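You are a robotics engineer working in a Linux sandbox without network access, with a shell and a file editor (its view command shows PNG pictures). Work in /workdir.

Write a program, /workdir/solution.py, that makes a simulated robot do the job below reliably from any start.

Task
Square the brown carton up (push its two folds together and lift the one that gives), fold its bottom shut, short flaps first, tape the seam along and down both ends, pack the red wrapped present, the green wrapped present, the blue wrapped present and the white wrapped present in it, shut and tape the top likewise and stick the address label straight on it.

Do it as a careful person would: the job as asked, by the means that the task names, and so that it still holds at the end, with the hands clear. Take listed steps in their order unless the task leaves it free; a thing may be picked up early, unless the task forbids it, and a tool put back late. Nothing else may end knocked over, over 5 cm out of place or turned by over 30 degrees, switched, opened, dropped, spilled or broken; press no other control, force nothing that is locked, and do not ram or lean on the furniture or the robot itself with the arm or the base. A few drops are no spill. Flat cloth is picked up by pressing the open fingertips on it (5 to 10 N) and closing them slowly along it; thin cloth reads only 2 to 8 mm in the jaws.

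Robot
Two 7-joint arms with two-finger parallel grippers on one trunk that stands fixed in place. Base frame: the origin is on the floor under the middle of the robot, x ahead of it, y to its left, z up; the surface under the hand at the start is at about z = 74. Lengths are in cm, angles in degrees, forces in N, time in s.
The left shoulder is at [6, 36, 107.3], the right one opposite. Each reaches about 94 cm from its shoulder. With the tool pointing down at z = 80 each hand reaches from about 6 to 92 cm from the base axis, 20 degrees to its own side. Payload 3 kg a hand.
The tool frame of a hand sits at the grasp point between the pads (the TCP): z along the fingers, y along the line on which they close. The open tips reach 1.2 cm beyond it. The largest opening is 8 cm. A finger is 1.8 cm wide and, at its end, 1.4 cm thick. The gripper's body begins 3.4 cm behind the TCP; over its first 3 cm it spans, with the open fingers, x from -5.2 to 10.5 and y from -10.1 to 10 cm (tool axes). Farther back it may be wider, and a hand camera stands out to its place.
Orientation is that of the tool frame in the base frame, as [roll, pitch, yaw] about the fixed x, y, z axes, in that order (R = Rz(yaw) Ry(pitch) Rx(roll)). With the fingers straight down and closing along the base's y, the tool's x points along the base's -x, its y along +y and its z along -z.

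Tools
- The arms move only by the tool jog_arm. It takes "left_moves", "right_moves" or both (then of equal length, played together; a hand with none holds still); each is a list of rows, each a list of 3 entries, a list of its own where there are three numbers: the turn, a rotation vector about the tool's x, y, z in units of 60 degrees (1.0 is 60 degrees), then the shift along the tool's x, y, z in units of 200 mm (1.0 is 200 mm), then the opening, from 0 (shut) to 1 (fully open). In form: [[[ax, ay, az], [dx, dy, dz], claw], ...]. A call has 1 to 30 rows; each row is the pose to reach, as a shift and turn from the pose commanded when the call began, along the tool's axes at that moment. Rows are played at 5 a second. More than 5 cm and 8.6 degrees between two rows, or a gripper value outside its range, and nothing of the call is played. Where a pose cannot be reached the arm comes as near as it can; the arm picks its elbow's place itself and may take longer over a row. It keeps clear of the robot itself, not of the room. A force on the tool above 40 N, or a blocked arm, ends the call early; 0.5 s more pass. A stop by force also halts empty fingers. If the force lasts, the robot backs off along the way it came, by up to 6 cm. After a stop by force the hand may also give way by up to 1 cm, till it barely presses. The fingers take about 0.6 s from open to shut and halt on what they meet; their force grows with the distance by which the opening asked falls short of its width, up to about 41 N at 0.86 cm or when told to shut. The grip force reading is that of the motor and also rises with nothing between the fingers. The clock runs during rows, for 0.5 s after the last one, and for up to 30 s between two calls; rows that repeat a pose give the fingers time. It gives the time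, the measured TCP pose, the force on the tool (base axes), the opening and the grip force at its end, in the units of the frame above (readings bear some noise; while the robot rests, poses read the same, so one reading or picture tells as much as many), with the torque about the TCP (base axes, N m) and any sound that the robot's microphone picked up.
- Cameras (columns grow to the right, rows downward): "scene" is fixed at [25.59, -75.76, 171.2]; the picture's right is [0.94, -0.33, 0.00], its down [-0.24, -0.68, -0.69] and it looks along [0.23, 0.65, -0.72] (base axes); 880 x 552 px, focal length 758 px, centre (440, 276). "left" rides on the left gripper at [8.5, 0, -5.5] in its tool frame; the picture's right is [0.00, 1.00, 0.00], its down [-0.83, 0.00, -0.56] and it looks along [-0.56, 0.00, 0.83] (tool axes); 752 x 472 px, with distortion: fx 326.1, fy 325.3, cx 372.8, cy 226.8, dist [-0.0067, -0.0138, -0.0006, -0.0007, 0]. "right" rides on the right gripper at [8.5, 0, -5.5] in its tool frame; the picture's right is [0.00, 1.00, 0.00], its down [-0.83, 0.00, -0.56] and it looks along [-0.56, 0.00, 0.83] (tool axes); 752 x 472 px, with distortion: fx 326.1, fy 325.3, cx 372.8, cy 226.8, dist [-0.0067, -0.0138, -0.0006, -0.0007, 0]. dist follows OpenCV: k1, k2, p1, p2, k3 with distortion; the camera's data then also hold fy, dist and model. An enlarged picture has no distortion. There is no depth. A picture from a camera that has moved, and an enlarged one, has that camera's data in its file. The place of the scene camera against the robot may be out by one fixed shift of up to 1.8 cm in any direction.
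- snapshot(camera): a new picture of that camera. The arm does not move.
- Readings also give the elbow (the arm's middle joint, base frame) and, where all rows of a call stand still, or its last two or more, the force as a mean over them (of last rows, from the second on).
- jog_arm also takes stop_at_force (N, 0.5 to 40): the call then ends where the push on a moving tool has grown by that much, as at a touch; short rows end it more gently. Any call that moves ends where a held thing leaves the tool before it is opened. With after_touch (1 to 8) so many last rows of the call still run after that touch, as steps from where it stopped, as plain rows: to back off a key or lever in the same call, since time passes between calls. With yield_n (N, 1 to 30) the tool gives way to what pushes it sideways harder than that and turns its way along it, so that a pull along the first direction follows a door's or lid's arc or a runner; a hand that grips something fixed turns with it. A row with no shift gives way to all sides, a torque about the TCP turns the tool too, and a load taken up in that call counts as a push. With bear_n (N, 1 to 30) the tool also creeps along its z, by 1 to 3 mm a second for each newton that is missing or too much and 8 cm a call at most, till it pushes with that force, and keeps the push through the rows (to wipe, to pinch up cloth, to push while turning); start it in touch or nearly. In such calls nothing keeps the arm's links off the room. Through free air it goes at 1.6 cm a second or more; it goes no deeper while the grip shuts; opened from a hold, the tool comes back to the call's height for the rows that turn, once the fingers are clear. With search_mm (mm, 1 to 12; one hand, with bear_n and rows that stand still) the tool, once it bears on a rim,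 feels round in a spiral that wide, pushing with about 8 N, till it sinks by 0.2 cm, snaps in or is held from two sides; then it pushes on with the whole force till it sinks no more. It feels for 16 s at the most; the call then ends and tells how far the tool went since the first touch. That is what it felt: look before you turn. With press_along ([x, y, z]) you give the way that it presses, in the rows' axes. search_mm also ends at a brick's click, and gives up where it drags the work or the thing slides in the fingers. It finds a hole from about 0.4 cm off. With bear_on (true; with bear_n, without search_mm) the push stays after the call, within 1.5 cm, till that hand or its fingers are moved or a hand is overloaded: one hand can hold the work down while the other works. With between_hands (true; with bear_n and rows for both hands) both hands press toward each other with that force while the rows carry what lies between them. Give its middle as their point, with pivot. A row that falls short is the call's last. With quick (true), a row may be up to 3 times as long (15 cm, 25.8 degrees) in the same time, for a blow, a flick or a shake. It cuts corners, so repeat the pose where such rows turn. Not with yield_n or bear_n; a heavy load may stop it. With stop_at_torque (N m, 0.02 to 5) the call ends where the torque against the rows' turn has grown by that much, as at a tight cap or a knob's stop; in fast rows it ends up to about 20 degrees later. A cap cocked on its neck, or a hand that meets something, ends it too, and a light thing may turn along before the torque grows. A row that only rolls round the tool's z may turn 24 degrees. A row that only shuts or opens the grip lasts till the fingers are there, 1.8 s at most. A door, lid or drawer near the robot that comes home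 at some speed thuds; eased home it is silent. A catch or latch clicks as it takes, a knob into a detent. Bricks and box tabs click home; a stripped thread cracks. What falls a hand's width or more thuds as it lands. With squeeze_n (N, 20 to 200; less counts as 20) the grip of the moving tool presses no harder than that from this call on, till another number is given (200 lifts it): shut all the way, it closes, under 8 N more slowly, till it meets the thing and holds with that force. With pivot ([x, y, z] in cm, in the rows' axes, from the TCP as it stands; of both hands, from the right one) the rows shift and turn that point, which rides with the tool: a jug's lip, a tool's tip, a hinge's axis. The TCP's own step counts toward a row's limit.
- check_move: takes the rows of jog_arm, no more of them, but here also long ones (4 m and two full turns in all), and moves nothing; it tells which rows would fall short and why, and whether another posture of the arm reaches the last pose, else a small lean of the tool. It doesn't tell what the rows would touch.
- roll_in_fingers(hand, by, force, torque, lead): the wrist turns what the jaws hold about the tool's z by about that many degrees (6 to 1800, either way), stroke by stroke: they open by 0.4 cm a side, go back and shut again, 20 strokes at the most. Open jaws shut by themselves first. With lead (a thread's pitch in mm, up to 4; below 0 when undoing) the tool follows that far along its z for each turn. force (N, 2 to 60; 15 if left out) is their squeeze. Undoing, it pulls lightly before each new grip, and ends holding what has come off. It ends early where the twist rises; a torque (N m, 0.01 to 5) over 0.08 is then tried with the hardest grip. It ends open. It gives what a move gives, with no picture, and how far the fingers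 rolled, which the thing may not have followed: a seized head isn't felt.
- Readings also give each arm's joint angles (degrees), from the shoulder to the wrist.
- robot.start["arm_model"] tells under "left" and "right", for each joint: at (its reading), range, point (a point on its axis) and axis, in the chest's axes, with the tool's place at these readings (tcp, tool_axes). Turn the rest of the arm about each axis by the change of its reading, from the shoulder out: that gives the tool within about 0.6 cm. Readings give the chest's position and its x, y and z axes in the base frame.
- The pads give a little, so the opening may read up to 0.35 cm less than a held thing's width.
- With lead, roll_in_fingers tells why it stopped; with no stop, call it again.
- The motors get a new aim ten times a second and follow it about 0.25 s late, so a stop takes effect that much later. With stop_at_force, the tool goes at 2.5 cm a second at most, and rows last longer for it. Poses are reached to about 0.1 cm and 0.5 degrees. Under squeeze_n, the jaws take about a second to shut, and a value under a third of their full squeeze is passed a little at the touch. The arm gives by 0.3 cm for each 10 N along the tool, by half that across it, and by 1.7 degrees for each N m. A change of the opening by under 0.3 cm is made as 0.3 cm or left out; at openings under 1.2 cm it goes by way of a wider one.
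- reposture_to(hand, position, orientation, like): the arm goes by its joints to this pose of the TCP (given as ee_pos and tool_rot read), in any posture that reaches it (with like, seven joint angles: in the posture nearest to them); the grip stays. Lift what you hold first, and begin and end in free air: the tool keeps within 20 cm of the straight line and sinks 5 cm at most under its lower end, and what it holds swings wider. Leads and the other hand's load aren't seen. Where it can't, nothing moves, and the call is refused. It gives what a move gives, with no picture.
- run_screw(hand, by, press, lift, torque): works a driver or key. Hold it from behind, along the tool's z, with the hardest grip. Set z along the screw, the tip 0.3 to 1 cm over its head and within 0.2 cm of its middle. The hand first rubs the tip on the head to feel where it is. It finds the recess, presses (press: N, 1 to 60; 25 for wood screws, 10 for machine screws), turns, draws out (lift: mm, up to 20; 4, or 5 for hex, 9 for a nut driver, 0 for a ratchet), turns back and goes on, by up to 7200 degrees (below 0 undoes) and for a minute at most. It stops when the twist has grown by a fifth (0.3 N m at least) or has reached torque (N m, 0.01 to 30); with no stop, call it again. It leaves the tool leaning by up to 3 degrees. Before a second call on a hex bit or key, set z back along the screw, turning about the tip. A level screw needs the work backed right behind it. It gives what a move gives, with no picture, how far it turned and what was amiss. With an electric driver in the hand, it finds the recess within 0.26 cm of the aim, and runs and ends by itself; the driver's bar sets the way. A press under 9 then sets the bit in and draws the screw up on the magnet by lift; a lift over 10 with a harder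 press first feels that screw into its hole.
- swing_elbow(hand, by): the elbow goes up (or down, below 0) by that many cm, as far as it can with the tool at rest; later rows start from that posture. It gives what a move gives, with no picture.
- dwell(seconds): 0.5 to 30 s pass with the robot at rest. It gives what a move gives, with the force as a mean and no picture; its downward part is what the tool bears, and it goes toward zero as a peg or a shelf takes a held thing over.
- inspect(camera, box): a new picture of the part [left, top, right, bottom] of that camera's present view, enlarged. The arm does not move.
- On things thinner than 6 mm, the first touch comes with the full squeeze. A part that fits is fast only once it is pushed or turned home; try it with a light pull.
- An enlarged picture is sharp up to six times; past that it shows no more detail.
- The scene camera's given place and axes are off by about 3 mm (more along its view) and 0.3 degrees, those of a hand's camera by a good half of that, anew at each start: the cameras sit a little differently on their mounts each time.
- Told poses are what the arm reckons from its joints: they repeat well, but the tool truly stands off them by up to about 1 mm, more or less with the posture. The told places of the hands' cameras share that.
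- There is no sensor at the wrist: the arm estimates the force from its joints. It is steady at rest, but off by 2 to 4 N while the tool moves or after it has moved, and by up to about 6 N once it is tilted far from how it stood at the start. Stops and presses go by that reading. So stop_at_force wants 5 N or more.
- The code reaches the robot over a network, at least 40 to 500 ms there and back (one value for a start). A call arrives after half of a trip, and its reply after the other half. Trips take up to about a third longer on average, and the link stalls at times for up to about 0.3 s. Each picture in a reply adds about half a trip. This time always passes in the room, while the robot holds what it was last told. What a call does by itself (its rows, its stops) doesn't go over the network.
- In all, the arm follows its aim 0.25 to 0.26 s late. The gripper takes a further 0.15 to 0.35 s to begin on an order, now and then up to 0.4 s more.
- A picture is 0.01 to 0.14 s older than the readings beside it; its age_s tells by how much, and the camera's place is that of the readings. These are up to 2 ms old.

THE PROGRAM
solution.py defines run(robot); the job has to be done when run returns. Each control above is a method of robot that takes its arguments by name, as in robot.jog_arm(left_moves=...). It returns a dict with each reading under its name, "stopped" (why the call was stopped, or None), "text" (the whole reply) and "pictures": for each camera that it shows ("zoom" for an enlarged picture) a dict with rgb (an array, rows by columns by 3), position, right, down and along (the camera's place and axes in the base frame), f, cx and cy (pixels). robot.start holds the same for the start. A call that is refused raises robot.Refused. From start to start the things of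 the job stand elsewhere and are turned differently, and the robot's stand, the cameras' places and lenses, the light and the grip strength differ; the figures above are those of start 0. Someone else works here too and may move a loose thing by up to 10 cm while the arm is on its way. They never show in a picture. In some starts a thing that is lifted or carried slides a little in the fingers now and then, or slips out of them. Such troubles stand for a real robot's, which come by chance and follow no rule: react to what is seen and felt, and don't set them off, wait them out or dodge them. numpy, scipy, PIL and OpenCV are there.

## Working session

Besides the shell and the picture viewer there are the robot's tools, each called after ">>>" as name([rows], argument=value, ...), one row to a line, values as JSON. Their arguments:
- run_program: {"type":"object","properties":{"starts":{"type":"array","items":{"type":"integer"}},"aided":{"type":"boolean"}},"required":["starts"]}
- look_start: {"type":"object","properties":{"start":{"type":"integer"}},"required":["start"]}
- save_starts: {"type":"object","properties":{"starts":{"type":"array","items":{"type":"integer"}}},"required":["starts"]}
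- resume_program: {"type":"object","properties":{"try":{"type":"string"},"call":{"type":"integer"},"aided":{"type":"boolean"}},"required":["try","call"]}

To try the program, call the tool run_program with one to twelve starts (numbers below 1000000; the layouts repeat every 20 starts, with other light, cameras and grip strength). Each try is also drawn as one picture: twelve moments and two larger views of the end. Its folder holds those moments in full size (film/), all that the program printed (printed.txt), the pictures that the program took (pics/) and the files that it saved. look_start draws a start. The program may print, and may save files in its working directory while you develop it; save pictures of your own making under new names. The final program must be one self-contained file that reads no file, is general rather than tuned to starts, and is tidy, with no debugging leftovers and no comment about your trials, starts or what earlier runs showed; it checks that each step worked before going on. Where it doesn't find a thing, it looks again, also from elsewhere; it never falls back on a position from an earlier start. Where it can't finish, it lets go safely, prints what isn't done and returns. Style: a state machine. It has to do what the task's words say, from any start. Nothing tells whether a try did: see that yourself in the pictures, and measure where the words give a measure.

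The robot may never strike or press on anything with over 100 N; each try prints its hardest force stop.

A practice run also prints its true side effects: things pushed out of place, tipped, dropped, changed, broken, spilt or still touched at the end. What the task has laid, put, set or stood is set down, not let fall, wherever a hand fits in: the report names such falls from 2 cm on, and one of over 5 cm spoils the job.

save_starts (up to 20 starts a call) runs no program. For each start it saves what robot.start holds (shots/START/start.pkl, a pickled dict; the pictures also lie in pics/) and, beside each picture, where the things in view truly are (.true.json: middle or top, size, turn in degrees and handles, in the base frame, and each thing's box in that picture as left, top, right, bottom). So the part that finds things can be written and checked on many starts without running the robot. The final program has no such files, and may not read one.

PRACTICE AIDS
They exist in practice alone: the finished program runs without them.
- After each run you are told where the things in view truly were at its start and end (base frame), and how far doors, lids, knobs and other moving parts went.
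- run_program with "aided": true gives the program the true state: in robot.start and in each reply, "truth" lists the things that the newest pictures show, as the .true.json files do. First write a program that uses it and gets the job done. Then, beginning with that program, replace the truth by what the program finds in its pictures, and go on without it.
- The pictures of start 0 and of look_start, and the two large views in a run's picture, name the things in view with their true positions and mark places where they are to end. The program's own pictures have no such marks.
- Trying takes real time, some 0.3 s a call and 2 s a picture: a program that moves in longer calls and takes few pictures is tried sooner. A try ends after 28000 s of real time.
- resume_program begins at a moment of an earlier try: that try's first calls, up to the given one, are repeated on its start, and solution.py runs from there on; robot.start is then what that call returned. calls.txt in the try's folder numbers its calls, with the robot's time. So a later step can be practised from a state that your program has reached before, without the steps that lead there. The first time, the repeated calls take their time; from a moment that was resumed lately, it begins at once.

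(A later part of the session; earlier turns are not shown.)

```bash
cd /workdir; ls; wc -l src/*.py; ls runs | tail -5
```

```text
dev
pics
runs
shots
solution.py
src
start0
tools
view
  129 src/p1_geom.py
  165 src/p2_vision.py
  189 src/p3_things.py
   70 src/p4_carton.py
  147 src/p5_poses.py
  102 src/p6_scene.py
  101 src/p7_arms.py
  493 src/p8_job.py
 1396 total
043_start39
043_start41
044_start0
044_start10
044_start17
```

```bash
cd /workdir; cat src/p1*.py src/p2*.py src/p3*.py
```

```text
"""Square, tape, pack and label a carton with two arms. Units: cm, degrees, N."""
from collections import Counter
from copy import copy

import cv2
import numpy as np
from scipy.spatial.transform import Rotation

LEFT, RIGHT = HANDS = ('left', 'right')
X, Y, Z = np.eye(3)
TABLE = 74.0


# ---------------------------------------------------------------- geometry

def vec(*values):
    return np.array(values, float)


def unit(v):
    return np.asarray(v, float) / np.linalg.norm(v)


def sin(angle):
    return np.sin(np.radians(angle))


def cos(angle):
    return np.cos(np.radians(angle))


def wrap(angle, period=360):
    return (angle + period / 2) % period - period / 2


def heading(angle):
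    return vec(cos(angle), sin(angle), 0)


def bearing(v):
    return np.degrees(np.arctan2(v[1], v[0]))


def rot(axis, angle):
    x, y, z = unit(axis)
    cross = np.array([[0, -z, y], [z, 0, -x], [-y, x, 0]])
    return np.eye(3) + sin(angle) * cross + (1 - cos(angle)) * cross @ cross


def rotvec(R):
    return np.degrees(Rotation.from_matrix(R).as_rotvec())


def down(yaw=0):
    """Fingers straight down, the hand camera looking along the heading yaw."""
    return np.column_stack([-heading(yaw), heading(yaw + 90), -Z])


class Pose:
    """A rigid frame, for a hand also with an opening. `pose @ other` maps poses, points or lists of them."""

    def __init__(self, p, R=np.eye(3), opening=None):
        self.p, self.R, self.opening = np.array(p, float), R, opening

    def __matmul__(self, other):
        if isinstance(other, list):
            return [self @ item for item in other]
        if isinstance(other, Pose):
            return Pose(self.p + self.R @ other.p, self.R @ other.R, other.opening)
        return np.asarray(other, float) @ self.R.T + self.p

    @property
    def yaw(self):
        return bearing(self.R[:, 0])

    def inv(self):
        return Pose(-self.R.T @ self.p, self.R.T)

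    def jaws(self, opening):
        return Pose(self.p, self.R, opening)

    def moved(self, shift):
        return Pose(self.p + shift, self.R, self.opening)

    def up(self, rise):
        return self.moved(Z * rise)

    def at_height(self, z):
        return self.up(z - self.p[2])

    def toward(self, other, share):
        turn = Rotation.from_rotvec(np.radians(share * rotvec(self.R.T @ other.R)))
        opening = self.opening
        if opening is not None and other.opening is not None:
            opening += share * (other.opening - opening)
        return Pose(self.p + share * (other.p - self.p), self.R @ turn.as_matrix(), opening)

    def gap(self, other):
        return np.linalg.norm(self.p - other.p), np.linalg.norm(rotvec(self.R.T @ other.R))


def level(x, y, yaw, z=TABLE):
    return Pose([x, y, z], rot(Z, yaw))


def box(xs, ys, zs):
    return np.array([(x, y, z) for x in xs for y in ys for z in zs], float)


def drum(x, y, radius, zs):
    return np.array([(x + radius * cos(a), y + radius * sin(a), z) for z in zs for a in range(0, 360, 15)])


def climb(score, start, steps, rounds=4):
    """Pattern search for the highest score, halving the steps after each round."""
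    best, steps = np.array(start, float), np.array(steps, float)
    top = score(best)
    for _ in range(rounds):
        moves = [sign * step for step in np.diag(steps) if step.any() for sign in (1, -1)]
        for _ in range(25):
            before = top
            for move in moves:
                value = score(best + move)
                if value > top:
                    best, top = best + move, value
            if top == before:
                break
        steps /= 2
    return best, top


# ---------------------------------------------------------------- pictures

MAP_RES = 3
MAP_X, MAP_Y = np.arange(10, 115, 1 / MAP_RES), np.arange(-85, 75, 1 / MAP_RES)


def ramp(value, zero, width):
    return np.clip((value - zero) / width, -1, 1)


class View:
    """An undistorted picture as log-colour features; `warm` and `green` are 0 on the table."""

    def __init__(self, picture, blockers=()):
        self.position = np.array(picture['position'], float)
        self.axes = np.array([picture[k] for k in ('right', 'down', 'along')], float)
        self.focal = vec(picture['f'], picture.get('fy', picture['f']))
        self.centre = vec(picture['cx'], picture['cy'])
        matrix = np.vstack([np.c_[np.diag(self.focal), self.centre], Z])
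        dist = np.array(picture.get('dist', np.zeros(5)), float)
        rgb = cv2.undistort(np.asarray(picture['rgb'], np.float32) + 6, matrix, dist)
        self.shape = rgb.shape[:2]
        self.seen = cv2.erode((rgb.min(-1) > 5.9).astype(np.uint8), np.ones((5, 5))) > 0
        self.hide(blockers)
        r, g, b = np.log(np.maximum(cv2.GaussianBlur(rgb, (0, 0), 0.8), 6)).transpose(2, 0, 1)
        self.warm, self.green, self.light = r - b, g - (r + b) / 2, (r + g + b) / 3

    def hide(self, solids, margin=0.25):
        self.seen &= ~self.cover([solid + margin * np.sign(solid - solid.mean(0)) for solid in solids])

    def table_colour(self):
        """The table is the coolest large area in front of the robot."""
        region = self.seen & self.cover([box((40, 70), (-50, 40), (TABLE,))])
        region &= abs(self.warm - np.percentile(self.warm[region], 20)) < 0.1
        return np.median(self.warm[region]), np.median(self.green[region])

    def balance(self, table_colour):
        self.warm -= table_colour[0]
        self.green -= table_colour[1]

    def project(self, points):
        local = (np.asarray(points, float) - self.position) @ self.axes.T
        return local[..., :2] / np.maximum(local[..., 2:], 1.0) * self.focal + self.centre

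    def cover(self, solids, shrink=1):
        """Mask of the pixels that these convex solids fill."""
        mask = np.zeros((self.shape[0] // shrink, self.shape[1] // shrink), np.uint8)
        for solid in solids:
            if ((solid - self.position) @ self.axes[2]).max() > 1:
                corners = np.clip((self.project(solid) + 0.5) / shrink - 0.5, -3000, 3000)
                cv2.fillConvexPoly(mask, cv2.convexHull(np.int32(corners * 8)), 1, shift=3)
        return mask > 0

    def pixels_per_cm(self, point):
        return self.focal[0] / np.linalg.norm(point - self.position)

    def outline(self, solids):
        """Samples of the silhouette: two vertex numbers, the share between them, the outward normal."""
        samples, first = [], 0
        for solid in solids:
            uv = self.project(solid)
            hull = cv2.convexHull(np.float32(uv), returnPoints=False).ravel()
            for a, b in zip(hull, np.roll(hull, -1)):
                length = np.linalg.norm(uv[b] - uv[a])
                if 2 < length < 3000:
                    normal = (uv[b] - uv[a])[::-1] * (1, -1) / length
                    count = int(length // 5) + 1
                    samples += [(first + a, first + b, (k + 0.5) / count, *normal) for k in range(count)]
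            first += len(solid)
        samples = np.array(samples).reshape(-1, 5)
        uv, normals = self.outline_pixels(samples, solids), samples[:, 3:]
        free = np.float32(self.seen & ~self.cover(solids))
        keep = (sample(free, uv + 2.5 * normals) > 0.9) & (sample(np.float32(self.seen), uv - 2.5 * normals) > 0.9)
        return samples[keep]

    def outline_pixels(self, samples, solids):
        uv = self.project(np.concatenate(solids))
        a, b, share = samples[:, 0].astype(int), samples[:, 1].astype(int), samples[:, 2:3]
        return uv[a] * (1 - share) + uv[b] * share


def sample(image, uv):
    if not len(uv):
        return np.zeros(uv.shape[:-1])
    grid = np.float32(uv).reshape(len(uv), -1, 2)
    return cv2.remap(np.float32(image), grid, None, cv2.INTER_LINEAR).reshape(uv.shape[:-1])


def plan_view(views, evidence, z):
    """The views' mean evidence on the level plane at height z, 0 where none sees it."""
    grid = np.stack(np.meshgrid(MAP_X, MAP_Y, [z], indexing='ij'), -1)[:, :, 0]
    total, weight = 0, 0
    for view in views:
        uv = view.project(grid)
        total = total + sample(evidence(view) * view.seen, uv)
        weight = weight + sample(view.seen, uv)
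    return np.float32(total / np.maximum(weight, 1))


def spot(plan, patches, yaws):
    """Best (x, y, yaw) and score for a pattern of (weight, polygon) patches on a plan view."""
    reach = int(MAP_RES * max(np.hypot(*polygon[:, :2].T).max() for _, polygon in patches)) + 1
    padded = cv2.copyMakeBorder(plan, reach, reach, reach, reach, cv2.BORDER_CONSTANT, value=0)
    best = (None, -np.inf)
    for yaw in yaws:
        pattern = np.zeros((2 * reach + 1,) * 2, np.float32)
        for weight, polygon in patches:
            corners = (polygon @ rot(Z, yaw).T)[:, 1::-1] * MAP_RES + reach
            cv2.fillConvexPoly(pattern, cv2.convexHull(np.int32(corners * 8)), weight, shift=3)
        _, score, _, (j, i) = cv2.minMaxLoc(cv2.matchTemplate(padded, pattern / abs(pattern).sum(), cv2.TM_CCORR))
        if score > best[1]:
            best = (vec(MAP_X[i], MAP_Y[j], yaw), score)
    return best


def fit(views, evidence, model, start, spread, rough=True):
    """Fit model(params) -> convex solids to the evidence (+1 on the thing, -1 beside it).

    Returns the parameters and the share of the silhouette that lies on an edge of the evidence.
    """
    start, spread = np.array(start, float), np.array(spread, float)
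    maps = [np.float32(evidence(view) * view.seen) for view in views]
    params, free = start.copy(), np.flatnonzero(spread)
    if rough:
        small = [cv2.resize(m, (m.shape[1] // 2, m.shape[0] // 2), interpolation=cv2.INTER_AREA) for m in maps]

        def overlap(p):
            solids = model(p)
            area = sum(m[view.cover(solids, 2)].sum() for view, m in zip(views, small))
            return area - 5 * np.sum(((p - start)[free] / spread[free]) ** 2)
        params, _ = climb(overlap, start, spread)
    for reach in (8, 6, 4, 4):
        solids = model(params)
        nudged = [model(params + 0.01 * np.diag(spread)[i]) for i in free]
        slopes, offsets, total = [], [], 0
        for view, image in zip(views, maps):
            samples = view.outline(solids)
            uv, normals = view.outline_pixels(samples, solids), samples[:, 3:]
            offset, found = edge_offsets(image, uv, normals, reach)
            moves = [((view.outline_pixels(samples, other) - uv) * normals).sum(1) / 0.01 for other in nudged]
            slopes.append(np.transpose(moves)[found])
            offsets.append(offset[found])
            total += len(samples)
        slopes, offsets = np.concatenate(slopes), np.concatenate(offsets)
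        step, pull = np.zeros(len(free)), (start - params)[free] / spread[free]
        for width in (reach, reach / 2, reach / 3):
            weights = 0.1 / (1 + ((offsets - slopes @ step) / width) ** 2) ** 2
            step = np.linalg.solve(slopes.T * weights @ slopes + np.eye(len(free)), slopes.T * weights @ offsets + pull)
        params[free] += step * spread[free]
    return params, np.sum(abs(offsets - slopes @ step) < 3.5) / max(total, 20)


def edge_offsets(image, uv, normals, reach):
    """How far along each normal the evidence drops, and whether it does so within reach."""
    along = np.arange(-reach - 3, reach + 3.1, 0.5)
    profile = sample(image, uv[:, None] + along[:, None] * normals[:, None])
    sums = np.cumsum(np.c_[np.zeros(len(uv)), profile], 1)
    middles = np.arange(6, len(along) - 6)
    drop = (sums[:, middles] - sums[:, middles - 6] - sums[:, middles + 7] + sums[:, middles + 1]) / 6
    best = np.argmax(drop - 0.02 * abs(along[middles]), 1)
    near = np.clip(drop - 0.7 * drop[np.arange(len(uv)), best][:, None], 0, None)
    near *= abs(middles - middles[best][:, None]) <= 3
    return near @ along[middles] / np.maximum(near.sum(1), 1e-6), drop.max(1, initial=0) > 0.9


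# ---------------------------------------------------------------- the things: shapes, colours, finding them

PRESENTS = {'red': (7.0, 4.4, 3.4), 'green': (5.0, 5.0, 3.8), 'blue': (6.6, 4.0, 2.8), 'white': (5.6, 4.6, 3.2)}
BOARD = box((-9.5, 9.5), (-8.5, 8.5), (0, 0.8))
LABEL_Z = TABLE + 7.5
LABEL = box((-5.7, 5.7), (-3.8, 3.8), (0,))
FEEDER = box((-3.3, 8.5), (-6, 6), (-7.5, 0))
LEAFLET_LEAN = 20
GUN_Z = TABLE + 2.9
GUN_HUB = drum(3.6, 0.87, 3.63, (2.45,))
GUN_HANDLE = box((-15.3, -2.4), (-2.87, -0.69), (-1.55, 1.55))
GUN_ROLL = drum(3.6, 0.87, 5.4, (-2.9, 2.6))
GUN_NOSE = box((7.5, 15.4), (-6.4, -1.5), (-2.9, 2.6))
GUN_ROLLER = vec(14.15, -5.15, 0)
FLAT = box((-18.3, 18.3), (-12.5, 12.5), (0.1, 1.0))


def rectangle(x0, x1, y0, y1):
    return box((x0, x1), (y0, y1), (0,))


def shade(view):
    """Log brightness against the table's."""
    table = view.seen & (abs(view.warm) < 0.08) & (view.light > np.percentile(view.light, 25))
    return view.light - np.median(view.light[table if table.sum() > 500 else view.seen])


def cardboard(view):
    return ramp(view.warm, 0.5, 0.2)


def red_plastic(view):
    return ramp(-view.green, 0.2, 0.2)


def off_table(view):
    return np.maximum(ramp(abs(view.warm), 0.15, 0.06), ramp(-shade(view), 1.2, 0.2))


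def wrapping(view, name):
    """Evidence for a present's paper; its ribbon counts as background."""
    if name == 'red':
        mask = (view.green < -0.2) & (view.warm > 0.6)
    elif name == 'green':
        mask = view.green - 0.35 * np.maximum(view.warm, 0) > 0.3
    elif name == 'blue':
        mask = (view.warm < -0.45) & (shade(view) > -1.3 + 0.8 * (view.warm + 0.6)) & (view.green < 0.5)
    else:
        mask = (view.warm > 0.1) & (view.warm < 0.6) & (abs(view.green) < 0.15) & (shade(view) > -1.1)
    return 2 * cv2.GaussianBlur(np.float32(mask), (0, 0), 1) - 1


def without(plan, solids):
    """The plan view with these solids' footprints counted as background."""
    plan = plan.copy()
    for solid in solids:
        corners = (solid[:, 1::-1] - (MAP_Y[0], MAP_X[0])) * MAP_RES
        cv2.fillConvexPoly(plan, cv2.convexHull(np.int32(corners)), -1)
    return plan


def find_table(views):
    """x of the table's near edge and y of its right and left ends."""
    plan = cv2.blur(plan_view(views, off_table, TABLE), (9, 3))
    step = np.roll(plan, 2, 0) - np.roll(plan, -2, 0)
    edge = MAP_X[np.argmax(step[:, abs(MAP_Y) < 45].mean(1) * (MAP_X < 55))]
    band = plan[(MAP_X > edge + 3) & (MAP_X < edge + 35)].mean(0)
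    ends = MAP_Y[band < -0.6]
    return edge, ends.min(), ends.max()


def find_leaflet(views, edge):
    """Frame at the middle of the leaflet's foot, x away from the robot."""
    plan = plan_view(views, lambda view: off_table(view) * (view.warm < 0.55) * (shade(view) > -1.2), TABLE)
    plan[(MAP_X < edge + 22) | (MAP_X > edge + 65)] = 0
    pattern = [(-1, rectangle(-3, 3, -25, 25)), (1, rectangle(0, 4, -21, 21))]
    place, score = spot(plan, pattern, range(-40, 41, 2))
    return level(*place) if score > 0.35 else None


def follow_flat_carton(views, flat):
    place, match = fit(views, cardboard, lambda p: [level(*p) @ FLAT], (*flat.p[:2], flat.yaw), (3, 3, 8))
    return level(*place) if match > 0.6 else None


def find_flat_carton(views):
    """Frame at the flat carton's middle, x from the fold beside the short panel to the other fold."""
    pattern = [(-1, rectangle(-21, 21, -15, 15)), (1, FLAT)]
    place, score = spot(plan_view(views, cardboard, TABLE + 1), pattern, range(0, 180, 5))
    flat = follow_flat_carton(views, level(*place))
    if score < 0.6 or flat is None:
        return None

    def slots(frame):
        points = frame @ box(np.arange(-4.2, -2.7, 0.1), np.r_[-11:-6:0.5, 6:11:0.5], (1.2,))
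        depths = [np.ptp(sample(view.light, view.project(points)).reshape(15, -1), axis=0) for view in views]
        return np.median(depths, axis=1).sum()
    return max((flat, flat @ level(0, 0, 180, 0)), key=slots)


def gun_solids(frame):
    return [frame @ part for part in (GUN_HANDLE, GUN_ROLL, GUN_NOSE)]


def find_gun(views):
    """Frame of the tape gun on the table, x from its handle to its roller."""
    pattern = [(-0.5, drum(3.6, 0.87, 5.4, (0,))), (1, GUN_HUB), (1, GUN_HANDLE)]
    place, score = spot(plan_view(views, red_plastic, GUN_Z + 2), pattern, range(0, 360, 6))
    place, match = fit(views, red_plastic, lambda p: [level(*p, GUN_Z) @ part for part in (GUN_HUB, GUN_HANDLE)],
                       place, (1, 1, 4))
    return level(*place, GUN_Z) if score > 0.4 and match > 0.6 else None


def find_label(views):
    """Frame of the label on its feeder, x from its free end into the feeder."""
    plan = plan_view(views, lambda view: ramp(shade(view), -1.0, 0.3), LABEL_Z)
    place, score = spot(plan, [(-1, FEEDER), (1, LABEL)], range(0, 360, 6))
    stuck = rectangle(-2, 5.7, -3.8, 3.8)

    def paper(view):
        inside = view.cover([level(*place, LABEL_Z) @ stuck]) & view.seen
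        return ramp(view.light, np.percentile(view.light[inside], 70) - 0.6, 0.3) if inside.any() else 0 * view.light
    place, match = fit(views, paper, lambda p: [level(*p, LABEL_Z) @ stuck], place, (0.5, 0.5, 4), rough=False)
    return level(*place, LABEL_Z) if score > 0.55 and match > 0.4 else None


def find_label_on_lid(view, guess):
    """Frame of the label where it lies flat on the carton."""
    place, match = fit([view], lambda view: -cardboard(view), lambda p: [level(*p, guess.p[2]) @ LABEL],
                       (*guess.p[:2], guess.yaw), (0.7, 0.7, 5), rough=False)
    return level(*place, guess.p[2]) if match > 0.5 else None


def find_board(views, taken):
    plan = without(plan_view(views, lambda view: ramp(abs(view.warm), 0.15, 0.06), TABLE + 0.8), taken)
    place, score = spot(plan, [(-1, rectangle(-11.5, 11.5, -10.5, 10.5)), (1, BOARD)], range(0, 180, 4))
    return level(*place) if score > 0.6 else None


def present_solid(size):
    return box((-size[0] / 2, size[0] / 2), (-size[1] / 2, size[1] / 2), (0, size[2]))


def ribbon_contrast(view, paper, top, size):
    """How well a ribbon cross lies on the paper in the frame of a present's top face, 1 at best."""
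    contrast = 0
    for length, turn in ((size[0], np.eye(3)), (size[1], rot(Z, 90))):
        along = np.linspace(0.8, length / 2 - 0.3, 12)
        for sign, across in ((-1, (-0.2, 0, 0.2)), (1, (-0.9, -0.7, -0.5, 0.5, 0.7, 0.9))):
            points = top @ (box(np.r_[-along, along], across, (0,)) @ turn.T)
            contrast += sign * sample(paper, view.project(points)).mean() / 4
    return contrast


def find_present(view, name, board, taken):
    """Frame under the present's middle, x along its length."""
    size, paper = PRESENTS[name], np.where(view.seen, wrapping(view, name), np.float32(-1))
    body = present_solid(size)
    pattern = [(1, body), (-1.5, body * (1, 0.05, 1)), (-1.5, body * (0.05, 1, 1))]
    ends = box((0.25 - size[0] / 2, size[0] / 2 - 0.25), (-1.6, -1.3, -1, 1, 1.3, 1.6), (size[2],))
    for foot in (TABLE + BOARD[-1, 2], TABLE):
        def contrast(p):
            return ribbon_contrast(view, paper, level(*p, foot + size[2]), size)
        plan = without(plan_view([view], lambda _: paper, foot + size[2]), taken)
        for _ in range(3):
            place, _ = spot(plan, pattern, range(0, 180, 10))
            nearby = place + box(np.arange(-0.9, 1, 0.3), np.arange(-0.9, 1, 0.3), (-12, 0, 12))
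            place, match = climb(contrast, max(nearby, key=contrast), (0.2, 0.2, 4))
            on_board = (abs(board.inv() @ vec(*place[:2], TABLE)) < BOARD[-1])[:2].all()
            if match > 0.45 and on_board == (foot > TABLE):
                frames = [level(place[0], place[1], place[2] + turn, foot) for turn in (0, 90)]
                return max(frames, key=lambda frame: sample(paper, view.project(frame @ ends)).mean())
            plan = without(plan, [level(*place) @ body])
    return None


def hand_solids(opening):
    """Convex pieces of a gripper in its tool frame: fingers, body, box, camera, wrist."""
    half = opening / 2
    finger = np.vstack([box((-0.9, 0.9), (half, half + 1.4), (1.2,)), box((-1, 1), (half, half + 2.9), (-3.4,))])
    camera = np.array([(x, y, z) for x, z in ((7.5, -6.1), (9.3, -4.9), (10.9, -6.9), (9, -9)) for y in (-1.6, 1.6)])
    return [finger, finger * (1, -1, 1), box((-1.9, 1.9), (-10.1, 10.1), (-10.5, -3.4)),
            box((-5.4, -1.9), (-3, 3), (-8.3, -4.3)), camera, drum(0, 0, 4.4, (-29.5, -11))]


def hand_at(pose):
    return pose @ hand_solids(pose.opening or 0)
```

```bash
cd /workdir; cat src/p4*.py src/p5*.py src/p6*.py src/p7*.py
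```

```text
# ---------------------------------------------------------------- the carton
# Its frame lies in the middle of the upper short creases, x along the long walls. Flap angles count inward
# from upright. Side +1 is the long flap at +y, end +1 the short flap at +x.

HALF_LENGTH, HALF_WIDTH, SKIN, FLAP = 11.2, 7.7, 0.2, 7.5
LONG_CREASE, LID = 0.35, 0.6
ON_FLAPS, ON_BOTTOM = TABLE + 17.3, TABLE + 9.95


class Carton:
    """The standing carton: its frame, its shear and the angles of its upper flaps."""

    def __init__(self, frame, shear=0, long=(0, 0), short=(0, 0)):
        self.frame, self.shear = frame, shear
        self.long, self.short = dict(zip((1, -1), long)), dict(zip((1, -1), short))

    @classmethod
    def of(cls, params, z):
        return cls(level(*params[:3], z), params[3], params[4:6], params[6:8])

    def params(self):
        return vec(*self.frame.p[:2], self.frame.yaw, self.shear, *self.long.values(), *self.short.values())

    def solids(self):
        across = heading(90 - self.shear)
        body = box((-HALF_LENGTH - SKIN, HALF_LENGTH + SKIN), (-HALF_WIDTH - SKIN, HALF_WIDTH + SKIN),
                   (TABLE - self.frame.p[2], LONG_CREASE)) @ np.array([X, across, Z])
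        solids = [body]
        for sign in (1, -1):
            solids.append(flap_solid(sign * HALF_WIDTH * across + LONG_CREASE * Z, -sign * X, 11, self.long[sign]))
            solids.append(flap_solid(sign * HALF_LENGTH * X, sign * across, 7.3, self.short[sign]))
        return self.frame @ solids

    def placed(self, frame):
        return Carton(frame, self.shear, self.long.values(), self.short.values())


def best_carton(views, guesses):
    """Of these guesses, each fitted to the pictures, the one that explains them best, and its match."""
    results = []
    for guess in guesses:
        def model(params):
            return Carton.of(params, guess.frame.p[2]).solids()
        placed, _ = fit(views, cardboard, model, guess.params(), (3, 3, 8, 0, 0, 0, 0, 0))
        params, match = fit(views, cardboard, model, placed, (0.5, 0.5, 2, 4, 6, 6, 6, 6))
        area = sum(cardboard(view)[view.cover(model(params)) & view.seen].sum() for view in views)
        results.append((area, Carton.of(params, guess.frame.p[2]), match))
    return max(results, key=lambda result: result[0])[1:]


def flap_solid(crease, axis, half_width, angle):
    turn = rot(axis, -angle)
    axes = np.array([axis, turn @ np.cross(Z, axis), turn @ Z])
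    return crease + box((-half_width, half_width), (-SKIN, SKIN), (0, FLAP)) @ axes


def lying_solid(x, y, yaw, corner):
    """The carton as a tube on its front wall, opened to this corner angle; x, y is that wall's middle."""
    lean = 2 * HALF_WIDTH * vec(cos(corner), 0, sin(corner))
    wall = box((-HALF_LENGTH - 0.1, HALF_LENGTH + 0.1), (-12.5, 12.5), (0,))
    return level(x, y, yaw) @ np.vstack([wall, wall + lean + 2 * SKIN * Z])


def find_lying_carton(views, flat):
    """(x, y, yaw, corner angle) of the opened tube that was this flat carton."""
    start = (*(flat @ vec(-7.5, 0, 0))[:2], flat.yaw, 65)
    params, match = fit(views, cardboard, lambda p: [lying_solid(*p)], start, (3, 3, 8, 12))
    return params if match > 0.6 and params[3] > 35 else None


# ---------------------------------------------------------------- hand poses

TIP = vec(0, 0, 1.2)
TIP_EDGE = vec(0.9, 0, 1.2)
CAMERA = Pose([8.5, 0, -5.5], np.column_stack([(0, 1, 0), (-0.8268, 0, -0.5625), (-0.5625, 0, 0.8268)]))
SIGN = {LEFT: 1, RIGHT: -1}


def tool(point, R, opening=None, offset=TIP):
    """The hand pose that puts its fingertips (or another point of it) there."""
    return Pose(np.asarray(point, float) - R @ offset, R, opening)


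def aim_camera(position, target, up):
    along = unit(np.subtract(target, position))
    downward = unit(along * (up @ along) - up)
    return Pose(position, np.column_stack([np.cross(downward, along), downward, along])) @ CAMERA.inv()


def overlook(sign, centre, z, yaw=65):
    """Fingers down beside the centre, on the left (+1) or right, the camera looking across it."""
    return Pose([*(centre[:2] - 13 * heading(-sign * yaw)[:2]), z], down(-sign * yaw), 8)


# In the flat carton's frame; sign +1 is the fold beside the short panel, the one that gives.

FLAT_HALF, FLAT_CREASE = 18.5, vec(3.5, 0, 0.35)
FOLD_CONTACT = vec(-0.9, 0, 0.5)


def beside_fold(sign, gap, z=1.4):
    return Pose([-sign * (FLAT_HALF + 0.9 + gap), 0, z], down(90 - 90 * sign), 4)


def fold_lifted(angle, preload):
    return beside_fold(1, -preload).moved(22 * vec(1 - cos(angle), 0, sin(angle)))


def folds_opened(sign, corner, roll, tilt):
    """At a fold while the tube, opened to this corner angle, rolls on its lower crease."""
    if sign > 0:
        point = vec(-22 * cos(corner - roll) - 0.5, 0, 22 * sin(corner - roll))
    else:
        point = vec(15 * cos(roll) + 0.1, 0, 15 * sin(roll) + 0.5)
    return tool(FLAT_CREASE + point, rot(Y, -sign * tilt) @ down(90 - 90 * sign), 4, FOLD_CONTACT)


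def at_lying_flap(out, rise, pitch=62, opening=5):
    """In a frame on the crease of the lying tube's upper bottom flap, x into the tube."""
    return Pose([-out, 0, rise], rot(Y, -pitch) @ down(-90), opening)


# In the standing carton's frame.

def against_flap(angle, radius, tilt, half_width, face):
    """(inward, up) from the crease of a fingertip that touches a flap's outer (+1) or inner (-1) face."""
    normal, corner = vec(cos(angle), -sin(angle)), half_width * vec(cos(tilt), sin(tilt))
    on_flap = radius * vec(sin(angle), cos(angle)) - (face + 1) * SKIN * normal
    return on_flap - face * corner * np.clip(3 * normal @ corner, -1, 1)


def at_short(end, inward, z):
    """Shut fingers over a short flap; the long flap passes between them and the camera."""
    return tool([end * (11 - inward), 3.7, z], rot(Y, 35 * end) @ down(-90), 0)


def push_short(end, angle):
    return at_short(end, *against_flap(angle, np.interp(angle, (90, 120), (4.5, 4)), 35, 1.4, 1))


def at_long(side, inward, z, tilt):
    return tool([0, side * (7.5 - inward), z + LONG_CREASE], rot(X, -side * tilt) @ down(-90 * side), 0)


def push_long_in(side, angle):
    return at_long(side, *against_flap(angle, np.interp(angle, (-20, 0), (7, 6.5)), 35, 0.9, 1), 35)


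def push_long_out(side, angle):
    return at_long(side, *against_flap(angle, 6, 10, 0.9, -1), 10)


def on_long_flap(angle, radius):
    """(distance from the seam, height) of a point on a long flap's outer face."""
    return (HALF_WIDTH - radius * sin(angle) + SKIN * cos(angle),
            LONG_CREASE + radius * cos(angle) + SKIN * sin(angle))


def pinch_right_flap(angle):
    return Pose([0, -HALF_WIDTH + 5.5 * sin(angle), 5.9], down(0), 4)


def press_short_flaps(z):
    return tool([0, 4.3, z], down(-90), 8)


def on_right_edge(angle, rise):
    """Shut fingertips on the free edge of the right long flap."""
    y, z = on_long_flap(angle, FLAP)
    return tool([6.5, -y, z + rise], rot(X, np.interp(angle, (0, 32), (20, 30))) @ down(90), 0)


def sweep_left_flap(angle, rise=0, outward=0):
    """One open finger behind the left long flap; from about 40 degrees on the other covers the right flap."""
    y, z = on_long_flap(angle, 6)
    opening = np.clip(2 * y, 4.5, 8)
    return tool([-6, max(y - opening / 2, 0) + outward, z + rise], rot(Y, -15) @ down(0), opening, TIP_EDGE)


def hold_beside_tape(rise):
    return tool([5, 4.5, LID + rise], rot(X, -25) @ down(-90), 5, TIP_EDGE)


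GUN_GRIP = Pose([-5, -1.77, 0], down(0))


def gun_on_lid(x, rise, tilt):
    """The gun's frame with its roller's axis at x on the seam, the handle tilted toward -x."""
    return tool([x, 0, LID + rise], rot(Y, -tilt) @ np.column_stack([-Z, X, -Y]), offset=GUN_ROLLER)


FLIP_GRIP_Z, FLIP_Z, FLIP_END_Z = TABLE + 11.2, TABLE + 18.5, TABLE + 6.7


def squeeze_wall(side, z, turn, gap):
    """Open fingertips on a long wall of a carton turned about its cross axis; z counts from the frame."""
    tilt = 15 * cos(turn)
    point = [0, side * (HALF_WIDTH + SKIN + gap + 0.9 * abs(sin(tilt))), 0]
    return Pose([0, 0, z], rot(Y, turn)) @ tool(point, rot(X, -side * (90 - tilt)) @ down(-90 * side), 8)


def lay_label(angle, opening=0, back=0):
    """Holding the label's near end while the rest, standing on its far end, is tipped to this angle."""
    bend = [5.2 - 7.6 * cos(angle), 3.6, LID + 7.6 * sin(angle)]
    return tool(bend, rot(Y, -38 - 12 * angle / 57) @ down(-90), opening, TIP + (2.4 + back) * Z)


def at_label(inward, rise, pitch, opening):
    """In the label's frame, with the fingertips this far past its free end."""
    return tool([LABEL[0, 0] + inward, 0, rise], rot(Y, pitch - 90) @ down(-90), opening)


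def leaning(yaw, lean):
    """Like down(yaw), with the hand leaning away from its camera."""
    return down(yaw) @ rot(Y, lean)


# ---------------------------------------------------------------- room to work in

SHOULDER = {LEFT: vec(6, 36, 107.3), RIGHT: vec(6, -36, 107.3)}
EASY_REACH = (36, 73)
WALL = box((0, 120), (0, 50), (0, 100))
LEAFLET = box((0, 15), (-21, 21), (0, 28.2))


def cloud(solids):
    """Points about 1.5 cm apart on the lines between each solid's corners, as far as they are low enough to hit."""
    points = []
    for solid in solids:
        first, second = np.triu_indices(len(solid))
        shares = np.linspace(0, 1, 7)[:, None, None]
        points.append((solid[first] * shares + solid[second] * (1 - shares)).reshape(-1, 3))
    points = np.concatenate(points)
    rim = np.concatenate(solids)
    points = np.vstack([rim, points[np.unique(np.floor(points / 2.5), axis=0, return_index=True)[1]]])
    return points[points[:, 2] < TABLE + 30]


class Scene:
    """Where the things around the carton are."""

    def __init__(self):
        self.edge = self.right_end = self.left_end = None
        self.leaflet = self.gun = self.label = self.feeder = self.board = None
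        self.presents = {}

    def small_things(self):
        things = [(self.feeder, FEEDER), (self.label, LABEL), (self.board, BOARD)]
        things += [(self.gun, part) for part in (GUN_HANDLE, GUN_ROLL, GUN_NOSE)]
        things += [(frame, present_solid(PRESENTS[name])) for name, frame in self.presents.items()]
        return [(frame, solid) for frame, solid in things if frame is not None]

    def obstacles(self):
        things = self.small_things() + [(level(0, self.left_end, 0), WALL)]
        if self.leaflet:
            things.append((self.leaflet @ Pose([0, 0, 0], rot(Y, LEAFLET_LEAN)), LEAFLET))
        return things

    def clearances(self, points):
        """Distance of the points from each obstacle, below 0 inside it."""
        distances = []
        for frame, solid in self.obstacles():
            local = frame.inv() @ points
            beyond = np.maximum(solid.min(0) - local, local - solid.max(0))
            if solid is GUN_ROLL:
                beyond = np.c_[np.hypot(*(local - solid.mean(0))[:, :2].T) - 5.4, beyond[:, 2]]
            distances.append((np.linalg.norm(np.maximum(beyond, 0), axis=1) + np.minimum(beyond.max(1), 0)).min())
        return np.array(distances)

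    def crowding(self, points):
        return np.sum(np.maximum(2.5 - self.clearances(points), 0) ** 2)

    def best_place(self, poses, solids, yaws, wish):
        """(x, y, yaw) of a level frame in which these (hand, pose) pairs and solids have room and easy reach."""
        points = cloud(solids + [solid for _, pose in poses for solid in hand_at(pose)])
        wrists = np.array([pose @ (-21 * Z) for _, pose in poses])
        shoulders = np.array([SHOULDER[hand] for hand, _ in poses])

        def comfort(p):
            frame = level(*p, 0)
            reach = np.linalg.norm(frame @ wrists - shoulders, axis=1)
            excess = vec((EASY_REACH[0] - reach.min()) / 4, (reach.max() - EASY_REACH[1]) / 3,
                         self.edge + 15 - p[0], yaws[0] - p[2], p[2] - yaws[1])
            detour = np.sum(((p - wish) / (30, 30, 60)) ** 2)
            return -self.crowding(frame @ points) - np.sum(np.maximum(excess, 0) ** 2) - detour
        starts = box(self.edge + np.arange(15, 30, 4), wish[1] + np.arange(-12, 13, 4), np.linspace(*yaws, 4))
        tries = [climb(comfort, start, (2, 2, 4), 3) for start in sorted(starts, key=comfort)[-3:]]
        return max(tries, key=lambda result: result[1])[0]

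    def place_for_squaring(self, flat):
        table = level(0, 0, 0)
        poses = [(hand, table @ beside_fold(sign, 1)) for hand, sign in SIGN.items()]
        poses.append((LEFT, level(-1, -5, 90, TABLE + 14) @ at_lying_flap(12, 0)))
        return level(*self.best_place(poses, [table @ FLAT], (-95, -72), vec(*flat.p[:2], -85)))

    def way_to_slide(self, flat, goal):
        """Frames of the flat carton on a way that bends round what it would meet."""
        outline = cloud([FLAT])

        def way(bend):
            return [flat.toward(goal, share).moved(vec(*bend, 0) * sin(180 * share))
                    for share in np.linspace(0, 1, 13)[1:]]
        bend, _ = climb(lambda b: -sum(self.crowding(frame @ outline) for frame in way(b)) - b @ b / 4,
                        (0, 0), (2, 2), 2)
        return way(bend)

    def place_for_taping(self, z, wish):
        """For the bottom, with the carton on its flaps, there must also be room to turn it over."""
        frame = level(0, 0, 0, z)
        guns = frame @ [gun_on_lid(*at) for at in ((14, -5, 0), (14, 4, 0), (-12, -5, 52), (-15, -5, 30))]
        poses = [(RIGHT, gun @ GUN_GRIP) for gun in guns]
        solids = [solid for gun in guns for solid in gun_solids(gun)] + [drum(0, 0, 14, (TABLE, TABLE + 8))]
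        if z == ON_FLAPS:
            poses += [(hand, squeeze_wall(sign, height, turn, 1.5)) for hand, sign in SIGN.items()
                      for height, turn in ((FLIP_GRIP_Z, 0), (FLIP_END_Z, 180))]
            solids.append(box((-11, 11), (-15.5, 15.5), (TABLE + 6, TABLE + 10)))
        return level(*self.best_place(poses, solids, (0, 21 if z == ON_FLAPS else 40), vec(*wish[:2], 15)), z)


# ---------------------------------------------------------------- the robot

class Trouble(Exception):
    """A step did not work."""


class Arms:
    """Moves the hands through poses in the base frame and keeps their readings."""

    def __init__(self, robot):
        self.robot, self.sounds, self.table_colour = robot, [], {}
        self.read(robot.start)
        self.aim = dict(self.pose)

    def read(self, reply):
        self.sounds += str(reply.get('heard') or '').replace(',', ' ').split()
        if 'left_ee_pos' in reply:
            self.pose = {hand: Pose(reply[f'{hand}_ee_pos'],
                                    Rotation.from_euler('xyz', reply[f'{hand}_tool_rot'], degrees=True).as_matrix(),
                                    reply[f'{hand}_opening']) for hand in HANDS}
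            self.force = {hand: np.array(reply[f'{hand}_force']) for hand in HANDS}
            self.joints = {hand: np.array(reply[f'{hand}_joint angles']) for hand in HANDS}

    def call(self, tool_name, **arguments):
        try:
            reply = getattr(self.robot, tool_name)(**arguments)
        except self.robot.Refused as refusal:
            raise Trouble(f'{tool_name} was refused: {refusal}')
        self.read(reply)
        return reply

    def rows(self, paths, step, turn):
        """The hands' paths in step with each other, cut into rows of at most step cm and turn degrees."""
        rows = [{hand: self.aim[hand] for hand in paths}]
        for index in range(max(map(len, paths.values()))):
            start, goal = rows[-1], {hand: path[min(index, len(path) - 1)] for hand, path in paths.items()}
            count = int(np.ceil(max(max(np.divide(start[hand].gap(goal[hand]), (step, turn))) for hand in paths)
                                - 1e-6)) or 1
            rows += [{hand: start[hand].toward(goal[hand], share) for hand in paths}
                     for share in np.arange(1, count + 1) / count]
        return rows[1:]

    def move(self, left=None, right=None, step=4.5, turn=8, **options):
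        """Go through these poses; True if stop_at_force ended the move at a touch."""
        paths = {hand: path if isinstance(path, list) else [path]
                 for hand, path in zip(HANDS, (left, right)) if path is not None}
        rows = self.rows(paths, step, turn)
        for part in np.array_split(rows, -(-len(rows) // 30)):
            moves = {f'{hand}_moves': [self.jog_row(hand, row[hand]) for row in part] for hand in paths}
            reply = self.call('jog_arm', **moves, **options)
            problem = reply['stopped'] or next((key for key in reply if 'out of reach' in key), None)
            for hand in paths:
                if not problem:
                    self.aim[hand] = part[-1][hand]
                if problem or 'bear_n' in options:
                    kept = self.aim[hand].opening == part[-1][hand].opening
                    self.aim[hand] = self.pose[hand].jaws(self.aim[hand].opening) if kept else self.pose[hand]
            if problem and 'as much as was asked' in problem:
                return True
            if problem:
                raise Trouble(problem.split(';')[0])
        return False

    def jog_row(self, hand, pose):
        change = self.aim[hand].inv() @ pose
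        return [(rotvec(change.R) / 60).tolist(), (change.p / 20).tolist(), float(np.clip(pose.opening / 8, 0, 1))]

    def move_both(self, frame, pose_of, stations, **options):
        """Mirrored moves: pose_of(sign, *station) in the frame, for each station in turn."""
        return self.move(**{hand: [frame @ pose_of(sign, *np.atleast_1d(station)) for station in stations]
                            for hand, sign in SIGN.items()}, **options)

    def travel(self, above, **goals):
        """Up to this height, across, and down to the goals."""
        self.move(**{hand: [self.aim[hand].up(max(above - self.aim[hand].p[2], 0)),
                            goal.up(max(above - goal.p[2], 0)), goal] for hand, goal in goals.items()})

    def grip(self, hand, opening, **options):
        """The opening that the fingers come to."""
        self.move(**{hand: self.aim[hand].jaws(opening)}, **options)
        return self.pose[hand].opening

    def unwind(self):
        """With the fingers down in free air: bring arms that have wound themselves up back to elbow up."""
        for hand, sign in SIGN.items():
            aim, third = self.aim[hand], 10 + 10 * sign
            if abs(self.joints[hand][2] - third) > 25 or abs(self.joints[hand][4]) > 60:
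                like = [0, 10, third, 115, 0, 55, float(sign * bearing(-aim.R[:, 0]) + 20)]
                self.call('reposture_to', hand=hand, position=aim.p.tolist(), like=like,
                          orientation=Rotation.from_matrix(aim.R).as_euler('xyz', degrees=True).tolist())

    def look(self, hand, hidden=()):
        other = LEFT if hand == RIGHT else RIGHT
        picture = self.call('snapshot', camera=hand)['pictures'][hand]
        view = View(picture, hand_at(self.pose[hand])[:3] + hand_at(self.pose[other]) + list(hidden))
        if hand not in self.table_colour:
            self.table_colour[hand] = view.table_colour()
        view.balance(self.table_colour[hand])
        return view
```

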